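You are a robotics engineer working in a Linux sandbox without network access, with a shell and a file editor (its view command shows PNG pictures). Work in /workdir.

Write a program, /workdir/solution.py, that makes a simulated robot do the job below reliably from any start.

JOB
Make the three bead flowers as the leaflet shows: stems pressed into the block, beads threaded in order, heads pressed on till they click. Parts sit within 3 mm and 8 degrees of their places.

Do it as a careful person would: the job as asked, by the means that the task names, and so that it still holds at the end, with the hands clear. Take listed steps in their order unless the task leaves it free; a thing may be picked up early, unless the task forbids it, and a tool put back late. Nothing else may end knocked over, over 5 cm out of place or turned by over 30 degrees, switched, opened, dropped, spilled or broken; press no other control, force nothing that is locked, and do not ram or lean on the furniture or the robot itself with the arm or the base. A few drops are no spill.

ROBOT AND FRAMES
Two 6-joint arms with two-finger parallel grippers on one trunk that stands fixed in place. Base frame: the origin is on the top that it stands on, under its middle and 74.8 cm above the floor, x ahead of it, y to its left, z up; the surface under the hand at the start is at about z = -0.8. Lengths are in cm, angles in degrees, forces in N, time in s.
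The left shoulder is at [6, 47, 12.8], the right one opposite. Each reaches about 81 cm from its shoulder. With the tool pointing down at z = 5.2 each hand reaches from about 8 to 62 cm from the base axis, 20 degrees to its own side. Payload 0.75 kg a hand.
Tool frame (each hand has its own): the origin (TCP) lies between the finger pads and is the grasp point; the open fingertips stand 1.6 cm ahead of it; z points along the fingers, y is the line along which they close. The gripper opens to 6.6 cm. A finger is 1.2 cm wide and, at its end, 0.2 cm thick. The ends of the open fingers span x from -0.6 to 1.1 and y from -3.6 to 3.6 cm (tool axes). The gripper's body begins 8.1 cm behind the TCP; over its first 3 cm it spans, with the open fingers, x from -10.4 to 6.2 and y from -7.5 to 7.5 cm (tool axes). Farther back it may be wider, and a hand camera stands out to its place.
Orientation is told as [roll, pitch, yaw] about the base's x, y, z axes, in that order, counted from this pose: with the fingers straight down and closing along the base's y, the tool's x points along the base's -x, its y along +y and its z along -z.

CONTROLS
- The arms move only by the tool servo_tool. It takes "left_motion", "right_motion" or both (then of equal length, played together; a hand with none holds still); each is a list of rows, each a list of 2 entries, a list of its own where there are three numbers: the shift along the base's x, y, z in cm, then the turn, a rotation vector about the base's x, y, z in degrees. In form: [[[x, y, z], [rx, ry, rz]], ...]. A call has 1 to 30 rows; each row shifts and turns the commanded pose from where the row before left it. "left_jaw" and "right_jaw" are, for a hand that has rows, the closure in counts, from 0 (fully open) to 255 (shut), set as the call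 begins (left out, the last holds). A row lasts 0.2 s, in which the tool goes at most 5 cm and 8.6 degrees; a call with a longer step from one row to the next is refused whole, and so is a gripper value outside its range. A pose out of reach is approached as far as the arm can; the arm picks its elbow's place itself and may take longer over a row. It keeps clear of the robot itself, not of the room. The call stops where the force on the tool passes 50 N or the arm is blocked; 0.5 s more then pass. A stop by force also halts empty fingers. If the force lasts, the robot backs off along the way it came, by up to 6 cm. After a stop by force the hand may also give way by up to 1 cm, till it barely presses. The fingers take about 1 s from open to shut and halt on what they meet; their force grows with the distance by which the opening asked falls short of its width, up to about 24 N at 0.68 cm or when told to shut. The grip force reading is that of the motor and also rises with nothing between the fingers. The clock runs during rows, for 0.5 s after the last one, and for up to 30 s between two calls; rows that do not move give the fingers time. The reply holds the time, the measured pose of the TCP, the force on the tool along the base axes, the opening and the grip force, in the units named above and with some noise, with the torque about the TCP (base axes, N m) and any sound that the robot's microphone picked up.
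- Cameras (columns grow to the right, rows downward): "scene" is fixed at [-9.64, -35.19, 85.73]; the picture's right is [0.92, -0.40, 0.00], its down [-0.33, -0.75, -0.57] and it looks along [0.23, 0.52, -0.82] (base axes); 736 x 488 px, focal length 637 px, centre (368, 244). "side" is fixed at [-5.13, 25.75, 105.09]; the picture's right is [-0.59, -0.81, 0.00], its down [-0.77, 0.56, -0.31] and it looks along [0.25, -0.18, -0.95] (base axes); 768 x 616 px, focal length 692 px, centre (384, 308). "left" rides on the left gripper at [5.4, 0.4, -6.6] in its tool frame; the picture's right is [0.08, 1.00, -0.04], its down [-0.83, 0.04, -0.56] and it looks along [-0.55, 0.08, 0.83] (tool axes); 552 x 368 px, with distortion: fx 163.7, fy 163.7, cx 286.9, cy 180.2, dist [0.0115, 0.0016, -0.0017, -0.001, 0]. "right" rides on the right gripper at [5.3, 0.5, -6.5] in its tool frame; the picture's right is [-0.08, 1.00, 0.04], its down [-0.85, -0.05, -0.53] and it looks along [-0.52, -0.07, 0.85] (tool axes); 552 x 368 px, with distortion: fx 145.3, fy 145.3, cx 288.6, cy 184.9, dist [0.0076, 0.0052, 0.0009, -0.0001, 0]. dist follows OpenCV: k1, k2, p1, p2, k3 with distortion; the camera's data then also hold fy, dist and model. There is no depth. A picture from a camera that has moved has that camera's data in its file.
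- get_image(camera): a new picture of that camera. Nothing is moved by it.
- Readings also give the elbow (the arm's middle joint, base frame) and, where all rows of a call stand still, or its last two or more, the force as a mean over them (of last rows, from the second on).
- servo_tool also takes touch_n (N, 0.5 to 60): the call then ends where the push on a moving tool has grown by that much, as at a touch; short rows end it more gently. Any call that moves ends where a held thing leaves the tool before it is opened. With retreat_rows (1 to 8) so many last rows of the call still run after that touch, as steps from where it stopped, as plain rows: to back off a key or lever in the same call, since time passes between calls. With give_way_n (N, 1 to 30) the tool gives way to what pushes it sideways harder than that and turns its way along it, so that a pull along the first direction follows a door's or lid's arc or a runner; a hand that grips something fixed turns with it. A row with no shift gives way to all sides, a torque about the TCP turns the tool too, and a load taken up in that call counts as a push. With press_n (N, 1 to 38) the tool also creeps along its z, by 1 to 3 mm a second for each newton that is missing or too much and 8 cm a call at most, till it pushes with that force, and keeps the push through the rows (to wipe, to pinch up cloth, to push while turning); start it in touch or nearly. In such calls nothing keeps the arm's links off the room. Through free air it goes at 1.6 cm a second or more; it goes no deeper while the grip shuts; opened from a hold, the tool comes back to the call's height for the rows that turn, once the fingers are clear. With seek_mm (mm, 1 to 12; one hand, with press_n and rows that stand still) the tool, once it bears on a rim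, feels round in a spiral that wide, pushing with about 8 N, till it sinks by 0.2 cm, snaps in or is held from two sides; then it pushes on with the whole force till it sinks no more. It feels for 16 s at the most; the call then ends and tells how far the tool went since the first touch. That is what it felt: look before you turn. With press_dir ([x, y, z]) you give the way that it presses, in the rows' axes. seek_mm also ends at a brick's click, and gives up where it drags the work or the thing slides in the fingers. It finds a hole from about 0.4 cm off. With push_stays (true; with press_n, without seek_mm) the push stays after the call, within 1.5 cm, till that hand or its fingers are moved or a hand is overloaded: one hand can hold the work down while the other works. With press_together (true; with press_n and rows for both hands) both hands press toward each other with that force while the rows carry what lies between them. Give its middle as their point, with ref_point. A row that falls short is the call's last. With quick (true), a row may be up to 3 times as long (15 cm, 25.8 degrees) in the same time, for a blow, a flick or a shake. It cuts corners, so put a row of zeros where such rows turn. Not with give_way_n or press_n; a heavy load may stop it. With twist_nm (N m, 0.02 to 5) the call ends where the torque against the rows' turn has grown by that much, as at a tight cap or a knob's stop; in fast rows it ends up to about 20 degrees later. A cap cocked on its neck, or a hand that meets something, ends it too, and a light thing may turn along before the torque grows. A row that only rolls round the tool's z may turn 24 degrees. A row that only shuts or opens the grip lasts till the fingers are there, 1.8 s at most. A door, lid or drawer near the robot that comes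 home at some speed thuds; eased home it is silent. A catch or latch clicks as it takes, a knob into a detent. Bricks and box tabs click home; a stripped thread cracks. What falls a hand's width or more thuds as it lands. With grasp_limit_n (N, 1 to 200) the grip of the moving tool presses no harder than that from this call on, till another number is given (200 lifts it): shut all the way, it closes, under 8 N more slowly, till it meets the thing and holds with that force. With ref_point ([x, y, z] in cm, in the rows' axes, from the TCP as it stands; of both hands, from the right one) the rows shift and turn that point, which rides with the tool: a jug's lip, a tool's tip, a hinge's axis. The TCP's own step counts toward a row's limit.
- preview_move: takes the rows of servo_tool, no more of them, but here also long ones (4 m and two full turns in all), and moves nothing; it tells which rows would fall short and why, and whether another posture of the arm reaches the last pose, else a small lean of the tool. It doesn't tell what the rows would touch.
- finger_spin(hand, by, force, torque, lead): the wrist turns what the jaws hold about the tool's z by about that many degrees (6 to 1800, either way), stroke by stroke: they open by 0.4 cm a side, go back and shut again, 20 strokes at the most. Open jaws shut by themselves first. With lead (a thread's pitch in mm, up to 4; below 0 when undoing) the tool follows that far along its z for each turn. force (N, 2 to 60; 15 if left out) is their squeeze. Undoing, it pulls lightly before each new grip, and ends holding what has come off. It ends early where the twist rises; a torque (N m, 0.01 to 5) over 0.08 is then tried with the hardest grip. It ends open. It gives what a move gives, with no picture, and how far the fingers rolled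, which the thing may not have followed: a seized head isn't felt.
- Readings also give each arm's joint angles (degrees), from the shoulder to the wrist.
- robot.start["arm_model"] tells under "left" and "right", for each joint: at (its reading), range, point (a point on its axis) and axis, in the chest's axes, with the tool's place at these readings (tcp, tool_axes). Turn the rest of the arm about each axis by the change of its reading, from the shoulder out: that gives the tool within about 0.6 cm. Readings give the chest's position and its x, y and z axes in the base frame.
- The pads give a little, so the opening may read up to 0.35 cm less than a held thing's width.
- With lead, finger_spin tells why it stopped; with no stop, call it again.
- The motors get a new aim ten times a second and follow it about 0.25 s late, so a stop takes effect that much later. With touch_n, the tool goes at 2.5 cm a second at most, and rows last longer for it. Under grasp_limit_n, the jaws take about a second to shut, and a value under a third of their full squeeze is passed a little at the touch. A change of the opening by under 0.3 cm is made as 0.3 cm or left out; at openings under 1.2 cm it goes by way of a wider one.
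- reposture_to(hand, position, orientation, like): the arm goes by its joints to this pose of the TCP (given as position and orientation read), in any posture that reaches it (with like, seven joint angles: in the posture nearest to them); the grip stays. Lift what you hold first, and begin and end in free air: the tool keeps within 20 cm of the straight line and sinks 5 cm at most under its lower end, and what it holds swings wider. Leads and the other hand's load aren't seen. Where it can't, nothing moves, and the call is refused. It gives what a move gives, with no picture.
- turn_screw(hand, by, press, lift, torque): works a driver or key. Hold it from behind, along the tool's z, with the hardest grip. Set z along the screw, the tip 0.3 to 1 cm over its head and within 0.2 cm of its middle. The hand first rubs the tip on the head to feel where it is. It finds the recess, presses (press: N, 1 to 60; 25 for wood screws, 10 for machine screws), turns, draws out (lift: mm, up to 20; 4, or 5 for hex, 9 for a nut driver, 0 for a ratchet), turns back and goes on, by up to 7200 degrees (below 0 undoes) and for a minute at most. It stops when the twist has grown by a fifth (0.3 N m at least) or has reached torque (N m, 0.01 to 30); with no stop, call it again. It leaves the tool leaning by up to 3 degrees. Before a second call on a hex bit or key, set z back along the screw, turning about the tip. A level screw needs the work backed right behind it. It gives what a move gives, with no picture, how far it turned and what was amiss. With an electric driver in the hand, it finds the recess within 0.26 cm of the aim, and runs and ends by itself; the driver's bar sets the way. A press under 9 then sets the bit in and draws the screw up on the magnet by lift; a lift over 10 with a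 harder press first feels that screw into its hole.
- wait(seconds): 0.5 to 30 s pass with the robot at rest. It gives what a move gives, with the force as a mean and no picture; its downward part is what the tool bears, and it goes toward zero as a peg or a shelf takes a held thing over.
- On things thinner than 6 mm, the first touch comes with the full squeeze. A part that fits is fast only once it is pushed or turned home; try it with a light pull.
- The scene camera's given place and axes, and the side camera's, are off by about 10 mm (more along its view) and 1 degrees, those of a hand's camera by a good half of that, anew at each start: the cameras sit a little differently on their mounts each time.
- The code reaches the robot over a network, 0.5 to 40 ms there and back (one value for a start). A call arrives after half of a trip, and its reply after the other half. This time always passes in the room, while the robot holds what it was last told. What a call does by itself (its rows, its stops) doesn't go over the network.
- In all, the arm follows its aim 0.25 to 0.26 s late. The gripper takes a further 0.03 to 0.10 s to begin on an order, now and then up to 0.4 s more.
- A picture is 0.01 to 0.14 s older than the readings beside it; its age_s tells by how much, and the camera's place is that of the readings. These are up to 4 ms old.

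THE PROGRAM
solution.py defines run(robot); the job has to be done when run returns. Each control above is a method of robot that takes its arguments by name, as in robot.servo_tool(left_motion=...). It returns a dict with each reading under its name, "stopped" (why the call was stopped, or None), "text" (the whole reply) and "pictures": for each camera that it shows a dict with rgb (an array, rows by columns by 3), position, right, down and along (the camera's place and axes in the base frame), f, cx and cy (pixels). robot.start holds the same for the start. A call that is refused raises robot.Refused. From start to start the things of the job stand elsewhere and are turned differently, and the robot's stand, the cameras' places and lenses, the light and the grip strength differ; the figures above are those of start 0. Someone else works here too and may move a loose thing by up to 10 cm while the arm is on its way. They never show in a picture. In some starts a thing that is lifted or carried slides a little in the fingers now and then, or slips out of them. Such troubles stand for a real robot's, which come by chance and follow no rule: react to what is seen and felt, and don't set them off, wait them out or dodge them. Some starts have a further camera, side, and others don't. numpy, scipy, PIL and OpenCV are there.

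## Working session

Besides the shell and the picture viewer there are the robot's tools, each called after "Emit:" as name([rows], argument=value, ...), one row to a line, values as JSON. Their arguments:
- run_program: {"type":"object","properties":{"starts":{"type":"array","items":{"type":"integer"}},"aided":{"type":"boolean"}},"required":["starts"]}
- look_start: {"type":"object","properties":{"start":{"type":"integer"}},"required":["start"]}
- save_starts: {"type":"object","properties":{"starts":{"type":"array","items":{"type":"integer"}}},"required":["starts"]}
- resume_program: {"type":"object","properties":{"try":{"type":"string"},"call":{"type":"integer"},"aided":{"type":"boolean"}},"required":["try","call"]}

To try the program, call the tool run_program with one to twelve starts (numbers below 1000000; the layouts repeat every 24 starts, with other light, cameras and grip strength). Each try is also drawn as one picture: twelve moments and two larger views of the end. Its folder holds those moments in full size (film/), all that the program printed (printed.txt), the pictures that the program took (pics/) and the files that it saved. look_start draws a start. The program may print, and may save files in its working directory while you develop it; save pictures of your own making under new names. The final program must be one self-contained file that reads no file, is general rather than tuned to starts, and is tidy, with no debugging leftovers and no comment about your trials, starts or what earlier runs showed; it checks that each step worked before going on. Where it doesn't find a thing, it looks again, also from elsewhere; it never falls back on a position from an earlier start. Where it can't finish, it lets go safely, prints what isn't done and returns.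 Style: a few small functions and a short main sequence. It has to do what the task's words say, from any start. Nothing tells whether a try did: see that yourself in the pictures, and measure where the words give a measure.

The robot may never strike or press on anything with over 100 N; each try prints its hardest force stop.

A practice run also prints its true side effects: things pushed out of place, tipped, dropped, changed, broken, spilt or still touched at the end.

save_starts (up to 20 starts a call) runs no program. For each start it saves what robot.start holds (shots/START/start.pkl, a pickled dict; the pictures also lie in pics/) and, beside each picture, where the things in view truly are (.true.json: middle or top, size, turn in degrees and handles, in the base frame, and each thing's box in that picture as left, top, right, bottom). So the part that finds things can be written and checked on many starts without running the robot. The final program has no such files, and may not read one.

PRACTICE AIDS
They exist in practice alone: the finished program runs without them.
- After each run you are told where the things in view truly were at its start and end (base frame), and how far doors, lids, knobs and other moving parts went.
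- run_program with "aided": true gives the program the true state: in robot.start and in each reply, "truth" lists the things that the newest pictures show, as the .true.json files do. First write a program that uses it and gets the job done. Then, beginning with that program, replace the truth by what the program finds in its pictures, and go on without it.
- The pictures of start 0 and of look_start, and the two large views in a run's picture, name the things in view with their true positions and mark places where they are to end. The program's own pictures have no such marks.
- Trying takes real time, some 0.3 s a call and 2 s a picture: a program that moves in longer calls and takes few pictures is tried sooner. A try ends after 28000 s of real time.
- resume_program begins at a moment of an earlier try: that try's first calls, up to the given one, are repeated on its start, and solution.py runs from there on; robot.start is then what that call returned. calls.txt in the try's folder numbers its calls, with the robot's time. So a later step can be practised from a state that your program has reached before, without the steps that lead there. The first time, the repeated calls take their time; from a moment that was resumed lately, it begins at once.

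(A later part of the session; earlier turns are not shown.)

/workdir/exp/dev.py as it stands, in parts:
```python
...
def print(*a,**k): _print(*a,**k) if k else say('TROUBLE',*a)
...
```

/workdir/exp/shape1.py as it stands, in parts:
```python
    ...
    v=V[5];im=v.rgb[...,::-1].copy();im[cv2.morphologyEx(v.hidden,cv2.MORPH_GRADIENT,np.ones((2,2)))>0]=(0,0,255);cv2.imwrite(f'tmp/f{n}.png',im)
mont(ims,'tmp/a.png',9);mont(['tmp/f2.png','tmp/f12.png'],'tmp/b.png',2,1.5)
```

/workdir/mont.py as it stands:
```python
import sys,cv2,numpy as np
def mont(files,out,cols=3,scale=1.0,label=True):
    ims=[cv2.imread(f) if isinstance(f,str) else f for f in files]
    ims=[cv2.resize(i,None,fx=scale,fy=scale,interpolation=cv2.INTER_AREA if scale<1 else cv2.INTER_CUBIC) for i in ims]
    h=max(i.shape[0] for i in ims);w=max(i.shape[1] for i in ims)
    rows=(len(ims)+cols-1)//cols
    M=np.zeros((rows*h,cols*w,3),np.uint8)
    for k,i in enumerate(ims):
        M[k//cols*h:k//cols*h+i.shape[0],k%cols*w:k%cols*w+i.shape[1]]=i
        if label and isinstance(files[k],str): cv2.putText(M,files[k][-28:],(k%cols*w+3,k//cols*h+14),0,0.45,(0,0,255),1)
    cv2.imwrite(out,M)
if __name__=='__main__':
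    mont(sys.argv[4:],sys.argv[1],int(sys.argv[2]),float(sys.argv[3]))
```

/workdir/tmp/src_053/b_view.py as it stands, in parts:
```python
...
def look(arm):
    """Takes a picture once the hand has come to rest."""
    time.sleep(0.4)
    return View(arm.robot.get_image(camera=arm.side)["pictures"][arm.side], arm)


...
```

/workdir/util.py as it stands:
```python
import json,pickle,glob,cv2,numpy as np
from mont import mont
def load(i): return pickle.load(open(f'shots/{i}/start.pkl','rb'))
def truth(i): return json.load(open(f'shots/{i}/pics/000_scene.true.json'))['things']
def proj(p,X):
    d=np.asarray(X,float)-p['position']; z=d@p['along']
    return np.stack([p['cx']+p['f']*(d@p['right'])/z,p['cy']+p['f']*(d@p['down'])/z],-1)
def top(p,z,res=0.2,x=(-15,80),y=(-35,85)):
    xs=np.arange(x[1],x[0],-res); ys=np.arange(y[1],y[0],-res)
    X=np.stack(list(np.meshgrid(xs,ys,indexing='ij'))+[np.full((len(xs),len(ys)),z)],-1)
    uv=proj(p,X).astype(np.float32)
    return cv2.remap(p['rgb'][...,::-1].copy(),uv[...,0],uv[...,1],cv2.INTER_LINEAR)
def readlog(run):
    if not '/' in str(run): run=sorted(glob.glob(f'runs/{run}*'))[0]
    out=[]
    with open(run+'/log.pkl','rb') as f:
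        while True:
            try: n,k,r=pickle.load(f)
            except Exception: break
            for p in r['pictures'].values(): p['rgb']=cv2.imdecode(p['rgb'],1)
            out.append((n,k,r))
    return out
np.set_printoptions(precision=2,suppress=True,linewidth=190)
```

```bash
cd /workdir && cat src/a_arm.py
```

```text
"""Builds the three bead flowers. Lengths are in cm, angles in degrees, forces in N."""
import copy
import functools
import itertools
import time
from dataclasses import dataclass, field, replace

import cv2
import numpy as np
from scipy import ndimage
from scipy.spatial.transform import Rotation

X, Y, Z = np.eye(3)
DOWN = np.diag([-1.0, 1.0, -1.0])
RANDOM = np.random.default_rng(0)


class Failed(Exception):
    """A step did not work out."""


# ---------------------------------------------------------------- geometry

def norm(v):
    return np.linalg.norm(v, axis=-1)


def unit(v):
    return v / np.maximum(norm(v), 1e-9)[..., None]


def flat(v):
    return v * [1, 1, 0]


def turn(vector):
    """Rotation matrix of a rotation vector."""
    return cv2.Rodrigues(np.radians(vector))[0]


def turn_between(start, end):
    return Rotation.from_matrix(end @ start.T).as_rotvec(degrees=True)


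def angle(a, b):
    return np.degrees(np.arctan2(max((a @ a) * (b @ b) - (a @ b) ** 2, 0) ** 0.5, a @ b))


def swing(a, b):
    """The smallest rotation that takes direction a to direction b."""
    return turn(unit(np.cross(a, b)) * angle(a, b))


def heading(v):
    return np.degrees(np.arctan2(v[1], v[0]))


def circle(count):
    t = np.linspace(0, 2 * np.pi, count, endpoint=False)
    return np.c_[np.cos(t), np.sin(t), 0 * t]


def lattice(*axes):
    return np.stack(np.meshgrid(*axes, indexing="ij"), -1).reshape(-1, len(axes)).astype(float)


def damped_solve(matrix, target, damping=0.06):
    return np.linalg.solve(matrix.T @ matrix + damping**2 * np.eye(matrix.shape[1]), matrix.T @ target)


@dataclass
class Pose:
    p: np.ndarray
    R: np.ndarray = field(default_factory=lambda: np.eye(3))

    def __call__(self, points):
        return self.p + np.asarray(points) @ self.R.T

    def __mul__(self, other):
        return Pose(self(other.p), self.R @ other.R)

    def __add__(self, shift):
        return Pose(self.p + shift, self.R)

    @property
    def inv(self):
        return Pose(-self.p @ self.R, self.R.T)

    @property
    def axis(self):
        return self.R[:, 2]

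    def towards(self, other, share):
        return Pose(self.p + share * (other.p - self.p), turn(share * turn_between(self.R, other.R)) @ self.R)


@dataclass(eq=False)
class Solid:
    """A box whose upright edges may be rounded."""
    pose: Pose
    half: np.ndarray
    rounding: float = 0.0

    @property
    def points(self):
        corners = lattice(*[np.linspace(-1, 1, 5)] * 3) * (self.half - self.rounding * (X + Y))
        return self.pose((corners[:, None] + self.rounding * circle(8)).reshape(-1, 3))

    def distance(self, points):
        x, y, z = np.moveaxis(abs((points - self.pose.p) @ self.pose.R) - self.half, -1, 0)
        return corner_distance(corner_distance(x + self.rounding, y + self.rounding) - self.rounding, z)


def corner_distance(a, b):
    return np.hypot(np.maximum(a, 0), np.maximum(b, 0)) + np.minimum(np.maximum(a, b), 0)


# ---------------------------------------------------------------- arms

UPPER_ARM, FOREARM, HAND = np.array([5.955, 0, 30]), 30.0, 19.98
FULL_GAP, EMPTY_GAP, FINGERTIP = 6.6, 0.2, 1.6
JOINTS = [0, 1, 3, 4, 5, 6]
STIFFNESS = np.radians([43, 265, 227, 78, 37, 10]) * 100   # N cm for each degree
FRICTION = np.array([0.35, 0.45, 0.3, 0.05, 0.1, 0.1])     # degrees by which a joint trails its aim
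SAG, SAG_PER_CM = np.array([0, 0, 0.25, 0, 0.15, 0]), np.array([0, 0.025, 0, 0, 0, 0])
ROW_LIMITS, SINK_STEP = np.array([4.5, 8.3]), 0.4
TOUCH = 8   # an upward force that friction in the joints does not explain


class Arm:
    """One arm. Poses are true poses: the calibrated joint offsets are taken into account."""
    heard = ""   # what the robot's microphone picked up since the last part was offered to a flower

    def __init__(self, robot, side):
        model = robot.start["arm_model"][side]
        self.robot, self.side = robot, side
        self.sign = model["axis"][0][2]
        self.shoulder = np.add(model["point"][1], robot.start["chest position"])
        self.limits = np.array(model["range"])[JOINTS]
        self.offsets, self.balance = np.zeros(6), np.ones(3)
        self.load = None   # the part in the fingers, placed in the tool's frame
        self.read(robot.start)
        self.forget_aim()
        self.mount = self.told_mount = self.pose.inv * camera_pose(robot.start["pictures"][side])

    def links(self, q):
        """Frames at the shoulder, the elbow, the wrist and the TCP."""
        upper = Pose(self.shoulder, turn(Z * self.sign * q[0]) @ turn(Y * q[1]))
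        fore = upper * Pose(UPPER_ARM, turn(Y * q[2]))
        wrist = fore * Pose(Z * FOREARM, turn(Z * self.sign * q[3]) @ turn(Y * q[4]))
        return upper, fore, wrist, wrist * Pose(Z * HAND, turn(Z * self.sign * q[5]))

    def tool(self, q):
        return self.links(q)[3]

    def jacobian(self, q):
        """Shift and turn of the tool for one degree of each joint."""
        upper, fore, wrist, tool = self.links(q)
        axes = np.array([self.sign * Z, upper.R[:, 1], fore.R[:, 1],
                         self.sign * fore.axis, wrist.R[:, 1], self.sign * tool.axis])
        levers = tool.p - np.array([upper.p, upper.p, fore.p, wrist.p, wrist.p, wrist.p])
        return np.c_[np.radians(np.cross(axes, levers)), axes].T

    def joints_for(self, pose, spare=1.0):
        """Joint angles for a tool pose, or None where it is out of reach."""
        reach = pose.p - HAND * pose.axis - self.shoulder
        span, upper = norm(reach), norm(UPPER_ARM)
        if not 8 < span < upper + FOREARM - 0.5 - 0.1 * spare:
            return None
        lean = angle(reach, Z) - np.degrees(np.arccos((span**2 + upper**2 - FOREARM**2) / (2 * span * upper)))
        fore = angle(reach, Z) + np.degrees(np.arccos((span**2 + FOREARM**2 - upper**2) / (2 * span * FOREARM)))
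        lean -= angle(UPPER_ARM, Z)
        w = (turn(Z * heading(reach)) @ turn(Y * fore)).T @ pose.R
        q = np.array([self.sign * heading(reach), lean, fore - lean, self.sign * heading(w[:, 2]),
                      angle(w[:, 2], Z), self.sign * heading([-w[2, 0], w[2, 1]])])
        inside = np.all((q - self.offsets > self.limits[:, 0] + spare) & (q - self.offsets < self.limits[:, 1] - spare))
        return q if inside and q[4] > 8 + spare and abs(q[3]) < 110 else None

    @property
    def joints(self):
        return self.q + self.offsets

    @property
    def pose(self):
        return self.tool(self.joints)

    def sharpened(self, q, told):
        """Rounded joint readings, made finer by the reading of the tool's pose."""
        rough, weights = self.tool(q), np.repeat([20.0, 3.0], 3)
        miss = np.r_[told.p - rough.p, turn_between(rough.R, told.R)]
        return q + damped_solve(self.jacobian(q) * weights[:, None], miss * weights, 1)

    def read(self, reply):
        def get(name):
            return np.array(reply[f"{self.side}_{name}"])
        told = Pose(get("position"), Rotation.from_euler("xyz", get("orientation"), degrees=True).as_matrix() @ DOWN)
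        self.q = self.sharpened(get("joint angles")[JOINTS], told)
        self.gap, self.push = float(get("finger_gap")), get("ft_force")[2]
        Arm.heard += str(reply.get("heard") or "")

    def forget_aim(self):
        self.aim, self.goal, self.way, self.lead = self.q, self.joints, np.zeros(6), np.zeros(6)

    def sync(self):
        """Makes the pose that the motors aim at equal to the present one, and thereby known."""
        pose = self.tool(self.q)
        self.forget_aim()
        self.read(self.robot.reposture_to(
            hand=self.side, position=pose.p.tolist(), like=np.insert(self.q, 2, 0).tolist(),
            orientation=Rotation.from_matrix(pose.R @ DOWN).as_euler("xyz", degrees=True).tolist()))

    def rows_to(self, q):
        """Rows that turn the joints evenly to q, aiming beyond it by their friction and sag."""
        self.way = np.clip(self.way + (q - self.goal) / 0.04, -1, 1)
        sag = SAG + SAG_PER_CM * norm(flat(self.links(q)[2].p - self.shoulder))
        start, self.aim, self.goal = self.aim, q - self.offsets + self.lead + FRICTION * self.way - sag, q
        count = 1
        while True:
            poses = [self.tool(between) for between in np.linspace(start, self.aim, count + 1)]
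            rows = np.array([[b.p - a.p, turn_between(a.R, b.R)] for a, b in zip(poses, poses[1:])])
            load = np.max(norm(rows) / ROW_LIMITS)
            if load <= 1:
                return rows.tolist()
            count = int(np.ceil(count * load))

    def play(self, path, gap=None):
        """Sends the joints through a list of postures; gap sets the opening of the fingers first."""
        jaw = {} if gap is None else {f"{self.side}_jaw": int(np.clip(255 * (1 - gap / FULL_GAP), 0, 255))}
        rows = [row for q in path for row in self.rows_to(q)]
        for first in range(0, len(rows), 30):
            reply = self.robot.servo_tool(**{f"{self.side}_motion": rows[first:first + 30]}, **jaw)
            self.read(reply)
            if reply["stopped"] or "would meet" in reply["text"]:
                self.forget_aim()
                raise Failed(reply["stopped"] or "the robot is in its own way")

    def grip(self, gap):
        self.play([self.goal] * 3, gap)

    def postures(self, start, end, step):
        """Joint angles along a straight line of the tool; None for those out of reach."""
        count = int(max(norm(end.p - start.p), norm(turn_between(start.R, end.R)) / 2) / step) + 1
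        return [self.joints_for(start.towards(end, (i + 1) / count), 0) for i in range(count)]

    def reachable(self, path):
        if any(q is None for q in path):
            raise Failed(f"out of the {self.side} arm's reach")
        return path

    def line(self, pose, step=3.0):
        self.play(self.reachable(self.postures(self.tool(self.goal), pose, step)))

    def steer(self, point, goal, gain=0.7):
        """Learns by how much a point of the tool misses its place. The wrist, which sticks least, mends it sideways."""
        pose, jacobian = self.pose, self.jacobian(self.joints)
        miss = np.clip(goal(point) - pose(point), -0.7, 0.7) * gain
        moves = jacobian[:3] + np.cross(np.radians(jacobian[3:].T), pose.R @ point).T
        self.lead = self.lead + damped_solve(jacobian, [0, 0, 0.7 * miss[2], 0, 0, 0])
        self.lead[3:5] += damped_solve(moves[:2, 3:5], miss[:2])

    def sink(self, pose, point):
        """Comes down onto a pose in short steps, so that no joint sticks or reverses. A touch ends it and is eased."""
        for left in range(4, -1, -1):
            self.line(pose + left * SINK_STEP * Z, 2)
            if self.push > TOUCH:
                self.press(pose, 2)
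                break
            if left:
                self.steer(point, self.tool(self.goal))
        if self.pose.p[2] > pose.p[2] + 1.2:
            raise Failed("something is in the hand's way")

    def probe(self, pose, depth):
        """Goes gently down from a pose, and tells how far the tool got before something resisted."""
        idle = self.push
        DEV["probe"] = []  #DEV
        for step in np.arange(0.1, depth, 0.3):
            self.line(pose + -step * Z)
            DEV["probe"].append(f"{self.pose.p[2] - pose.p[2]:.2f}/{self.push - idle:.0f}")  #DEV
            if self.push - idle > 4.5:
                say("      probe", *DEV["probe"])  #DEV
                return pose.p[2] - self.pose.p[2]
        say("      probe", *DEV["probe"])  #DEV
        return np.inf

    def press(self, pose, force):
        """Bends the soft joints just so far that the tool pushes straight down through a pose with that force."""
        pose += Z * (self.pose.p - pose.p)
        self.steer(FINGERTIP * Z, pose)
        q = self.reachable([self.joints_for(pose, 0)])[0]
        q = q + np.degrees(self.jacobian(q)[2] * -force) / STIFFNESS
        self.play(np.linspace(self.goal, q, 3)[1:])


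def tool_pose(position, yaw, tilt):
    """The tool with its camera looking towards the yaw and its fingers tilted that way from straight down."""
    return Pose(np.array(position, float), turn(Z * yaw) @ turn(-Y * tilt) @ DOWN)


def camera_pose(picture):
    axes = np.stack([picture[name] for name in ("right", "down", "along")], 1)
    return Pose(np.array(picture["position"], float), Rotation.from_matrix(axes).as_matrix())
```

```bash
cd /workdir && cat > tmp/pc.py <<'E'
"""pc.py RUN lo hi [cols]: the program's pictures of calls lo..hi of a clean run"""
import sys;sys.path.insert(0,'.')
from util import *
d=glob.glob(f'runs/{sys.argv[1]}*')[0];lo,hi=int(sys.argv[2]),int(sys.argv[3])
C=[int(l.split()[0]) for l in open(d+'/calls.txt') if 'get_image' in l]
P=sorted([f for f in glob.glob(d+'/pics/*.png') if '/000_' not in f],key=lambda f:int(f.split('/')[-1].split('_')[0]))
ims=[]
for c,f in zip(C,P):
    if lo<=c<=hi: im=cv2.imread(f);cv2.putText(im,str(c),(4,22),0,.8,(0,0,255),2);ims.append(im)
mont(ims,'tmp/b.png',int(sys.argv[4]) if sys.argv[4:] else 3)
E
python tmp/pc.py 053_start318 237 275
```

```text
(no output)
```

View /workdir/tmp/b.png

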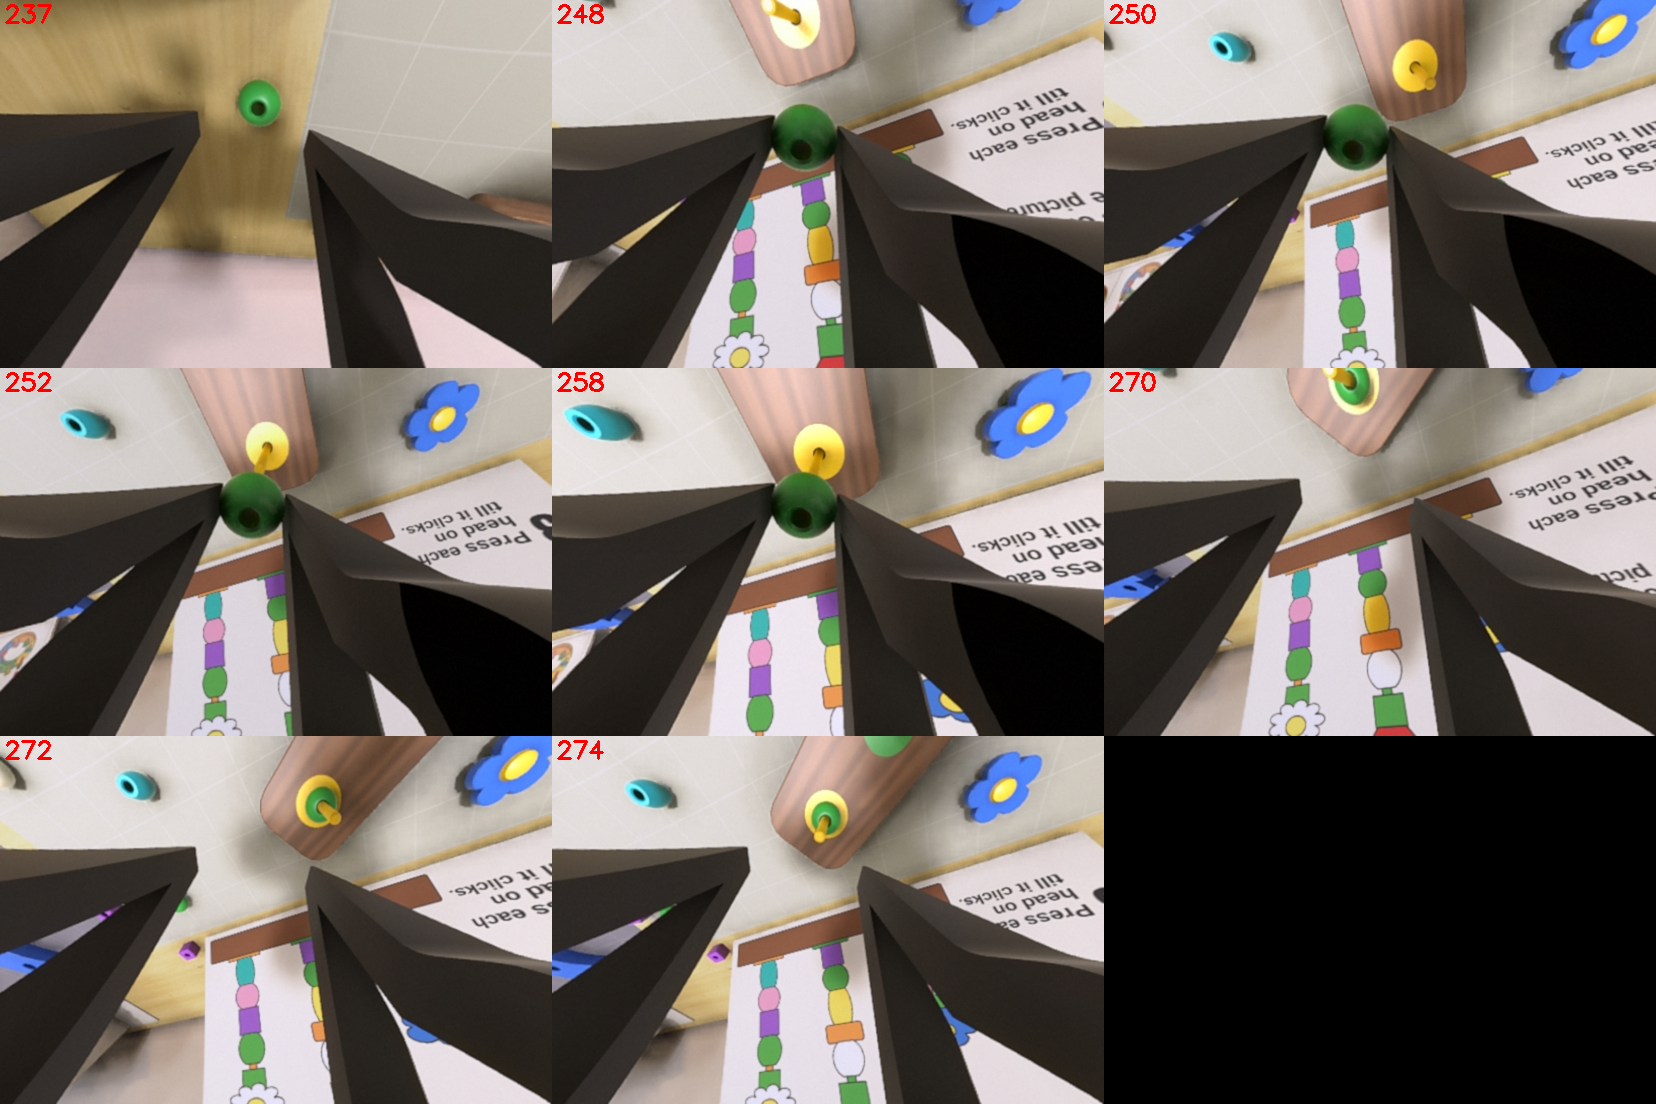

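View /workdir/tmp/a.png

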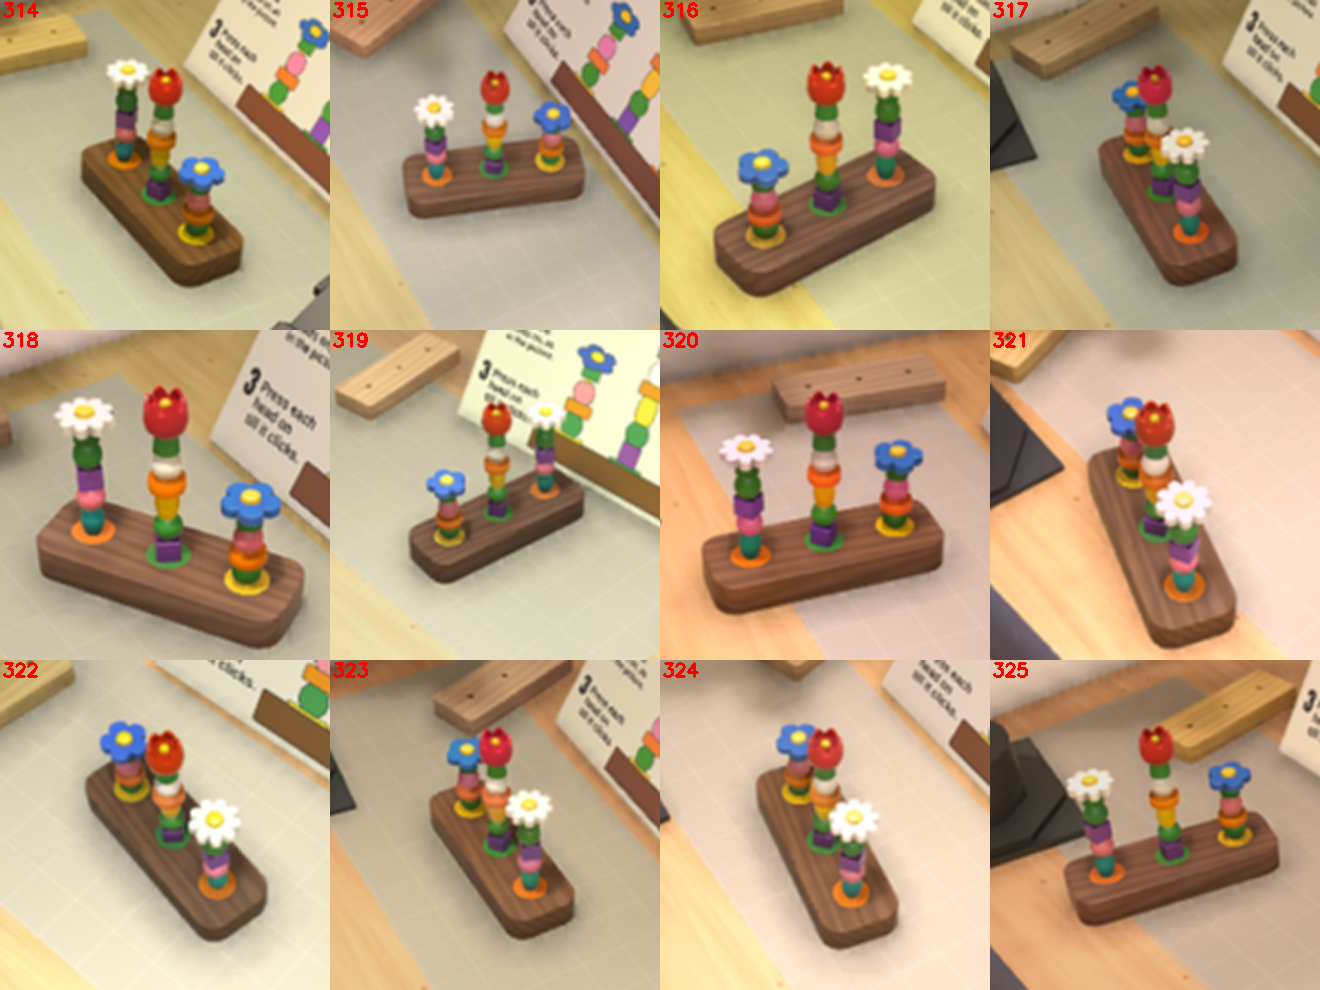

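```bash
cd /workdir && cat exp/dev.py exp/notes.py exp/e_blind.py; python -c "
import json;print(json.load(open('shots/6/pics/000_scene.true.json'))['things'][:2])"; cat tmp/tr.sh tmp/l.sh
```

```text
# ---- development logging
import pickle as _pk, time as _tm, traceback as _tb
np.set_printoptions(precision=2,suppress=True,linewidth=190)
_OUT=open('out.txt','w'); LOG=[]; DEV={'n':0,'t':0,'truth':None}
def say(*a): print('[%d %.0fs]'%(DEV['n'],DEV['t']),*[('%.2f'%x if isinstance(x,float) else x) for x in a],file=_OUT,flush=True)
_print=print
def print(*a,**k): _print(*a,**k) if k else say('TROUBLE',*a)
class Logged:
    def __init__(s,robot):
        s._r=robot; s.start=robot.start; s.Refused=robot.Refused; s._f=open('log.pkl','wb'); s._keep('start',{},robot.start)
    def _keep(s,name,k,r):
        r=dict(r); r['pictures']={c:dict(p,rgb=cv2.imencode('.png',p['rgb'])[1]) for c,p in r['pictures'].items()}
        _pk.dump((name,k,r),s._f); s._f.flush(); DEV['t']=r.get('time',DEV['t']); DEV['truth']=r.get('truth',DEV['truth']); DEV['last']=r
    def __getattr__(s,name):
        def call(**k):
            r=getattr(s._r,name)(**k); DEV['n']+=1; s._keep(name,k,r)
            odd={a:b for a,b in r.items() if b and not a.startswith(('left_','right_','chest','left joints','right joints')) and a not in('text','time','pictures','truth','taken')}
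            odd=[f'{a}: {b}' for a,b in odd.items() if a!='stops so far']+[l for l in r.get('text','').split('\n') if l and ':' not in l and l!='taken']
            if odd: say('   !!',odd)
            return r
        return call
_run=run
def run(robot):
    t=_tm.time()
    try: _run(Logged(robot))
    except Exception as e: say("CRASH",_tb.format_exc()[-500:] if not isinstance(e,Failed) else e)
    finally: say('real time',_tm.time()-t,'cpu',_tm.process_time())


# ---- development notes
_NAMES=[None,'green bead','orange bead','pink bead','purple bead','green bead','yellow bead','orange bead','white bead','teal bead','pink bead','purple bead','green bead','yellow stem','blue head','green stem']
_KIND={'green bead':'round','pink bead':'round','white bead':'round','orange bead':'disc','purple bead':'cube','yellow bead':'barrel','teal bead':'barrel','yellow stem':'short','green stem':'long','orange stem':'medium|mid','blue head':'forget','white head':'daisy','red head':'tulip'}
def _true(part,p):
    import re
    T=[t for t in DEV['truth'] or [] if re.search(_KIND[str(part)],t['name']) and norm(np.array(t['centre'])-p)<2.5]
    return min(T,key=lambda t:norm(np.array(t['centre'])-p),default=None)
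def _err(part,pose):
    c=pose(Z*part.height/2);t=_true(part,c)
    return (c-t['centre'],t['tilt']) if t else (np.full(3,np.nan),None)
_N=open('notes.pkl','wb')
def _plain(o):
    if isinstance(o,View): return ('View',o.n)
    if isinstance(o,Arm): return ('Arm',_plain({k:v for k,v in vars(o).items() if k!='robot'}))
    if isinstance(o,(Pose,Solid,Piece,Part,Flower,Scene,Leaflet,Move)): return (type(o).__name__,_plain(vars(o)))
    if isinstance(o,Builder): return ('Builder',_plain(dict(arms=o.arms,scene=o.scene,busy=o.busy and o.busy.side)))
    if isinstance(o,dict): return {k:_plain(v) for k,v in o.items() if k not in('image','page','first_views')}
    if isinstance(o,list): return [_plain(v) for v in o]
    return o
def _back(o):
    if isinstance(o,tuple) and len(o)==2 and isinstance(o[1],dict):
        x=object.__new__(globals()[o[0]]);vars(x).update(_back(o[1]));return x
    if isinstance(o,dict): return {k:_back(v) for k,v in o.items()}
    if isinstance(o,list): return [_back(v) for v in o]
    return o
_look=look
def look(arm):
    v=_look(arm);v.n=DEV['n'];return v
def note(what,*a):
    import zlib
    _pk.dump((DEV['n'],what,zlib.compress(_pk.dumps(_plain(list(a))))),_N);_N.flush()
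    tl=lambda g:round(np.degrees(np.arcsin(-g.R[2,0])))
    if what=='scene':
        S=a[0].scene;say('SCENE scale',round(S.scale,3),'table',S.table,'missing',[str(p) for p in S.parts if p.pose is None],'lying',[str(p) for p in S.parts if p.pose is not None and not p.upright],[f.done for f in S.flowers])
    if what=='move':
        _,p,m=a;say('MOVE',p,m.arm.side,'mount' if m.mounts else 'shift',m.cost,*((m.grasp.p,tl(m.grasp)) if m.grasp else ['PRESS']),'->',m.target.p,tl(m.target))
    if what in('see','sits'):
        p,V,pose,c=a;say('  ',what,len(V),'moved',pose(Z*p.waist)-p.middle,'lean',angle(pose.axis,Z),'cert',float(c),'err',*_err(p,pose))
    if what=='grip':
        p,arm,g,held,m=a;say('   grip miss',held(Z*p.waist)-m.held(Z*p.waist),'gap',arm.gap,np.ptp(m.held(p.points)[:,1]),'push',arm.push,'err',*_err(p,arm.pose*held))
    if what=='hold':
        arm,V,pose,c,al=a;p=arm.load;pose=arm.pose.inv*pose;say('   hold',len(V),'mid',pose(Z*p.waist)-p.middle,'turn',turn_between(p.pose.R,pose.R).round(1),'cert',float(c),'err',*_err(p,arm.pose*pose),*(['ALT',np.array(al)] if np.argmax(al) else []))
    if what=='column':
        f,p,V,pose,c=a;s=f.parts[0];say('  ',what,pose(Z*p.waist)-p.middle,'lean',turn_between(p.pose.R,pose.R)[:2].round(1),'share',share(c),(c[0]/(c[1]+1)).round(1),'err',*(_err(s,pose*Pose(Z*f.seat(0))) if f.done else ()))
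    if what=='over':
        f,arm,e,off,V=a;p=arm.load;t=_true(p,(arm.pose*p.pose)(Z*p.height/2));s=f.parts[0];ts=f.done and _true(s,s.pose(Z*s.height/2))
        F=np.array([np.cross(e.R[:,1],Z),e.R[:,1],Z])
        V[0].hide(V[0].tool(p.pose(p.points)));c=f.column().at(f.foot);ft,_=measure(V,c,.4,[.3,.3,.001,.01,.01])
        say('   OVER',off,'col',(F@(ft.p-f.foot.p))[:2],'miss',F@(arm.pose(p.pose.p)-e(p.pose.p)),'true',F@(np.array(t['centre'])-ts['centre']-Z*(p.height+s.height)/2) if t and ts else None)
    if what in('in','put'):
        f,arm,e=a;p=arm.load;say('  ',what,arm.pose(p.pose.p)-e(p.pose.p),'push',arm.push,'gap',arm.gap,'err',*_err(p,arm.pose*p.pose),*[(t['centre'],t['yaw'],t['tilt']) for t in DEV['truth'] or [] if 'block' in t['name']])


_find_mounted=find_mounted;BLIND={'orange stem':1,'teal bead':2,'red head':2}
def find_mounted(views,part):
    pose=_find_mounted(views,part)
    if BLIND.get(str(part)):
        BLIND[str(part)]-=1;say('BLIND',part);return None
    return pose
[{'name': 'flower block', 'centre': [29.5, 16.5, 1.3], 'size': [23.3, 8.5, 3.4], 'yaw': 162.0, 'tilt': 0, 'foot_top_z': [-0.4, 3.0], 'box': [278, 191, 417, 293]}, {'name': 'round bead', 'centre': [56.2, 38.2, 0.7], 'size': [2.6, 2.6, 2.2], 'yaw': -53.0, 'tilt': 0, 'foot_top_z': [-0.4, 1.8]}]
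#!/bin/bash
# tr.sh RUN : troubles of each try
for f in runs/$1_*/out.txt; do echo -n "$(echo $f | sed 's/.*start//; s/\/.*//') "; grep -c "are made" $f | tr '\n' ' '; grep "TROUBLE\|CRASH" $f | grep -v "are made" | sed 's/TROUBLE //; s/Trouble with //' | cut -c1-120 | head -6; echo; done | grep .
#!/bin/bash
# l.sh RUN lo hi : log lines between two calls
awk -v lo=$2 -v hi=$3 '{n=substr($1,2)+0} n>=lo&&n<=hi' runs/$1/out.txt | grep -v "True \[\|False \[" | sed 's/ err \[nan nan nan\] None//; s/ true None//; s/; the commanded pose is now.*//; s/  */ /g' | cut -c1-${4:-170}
```

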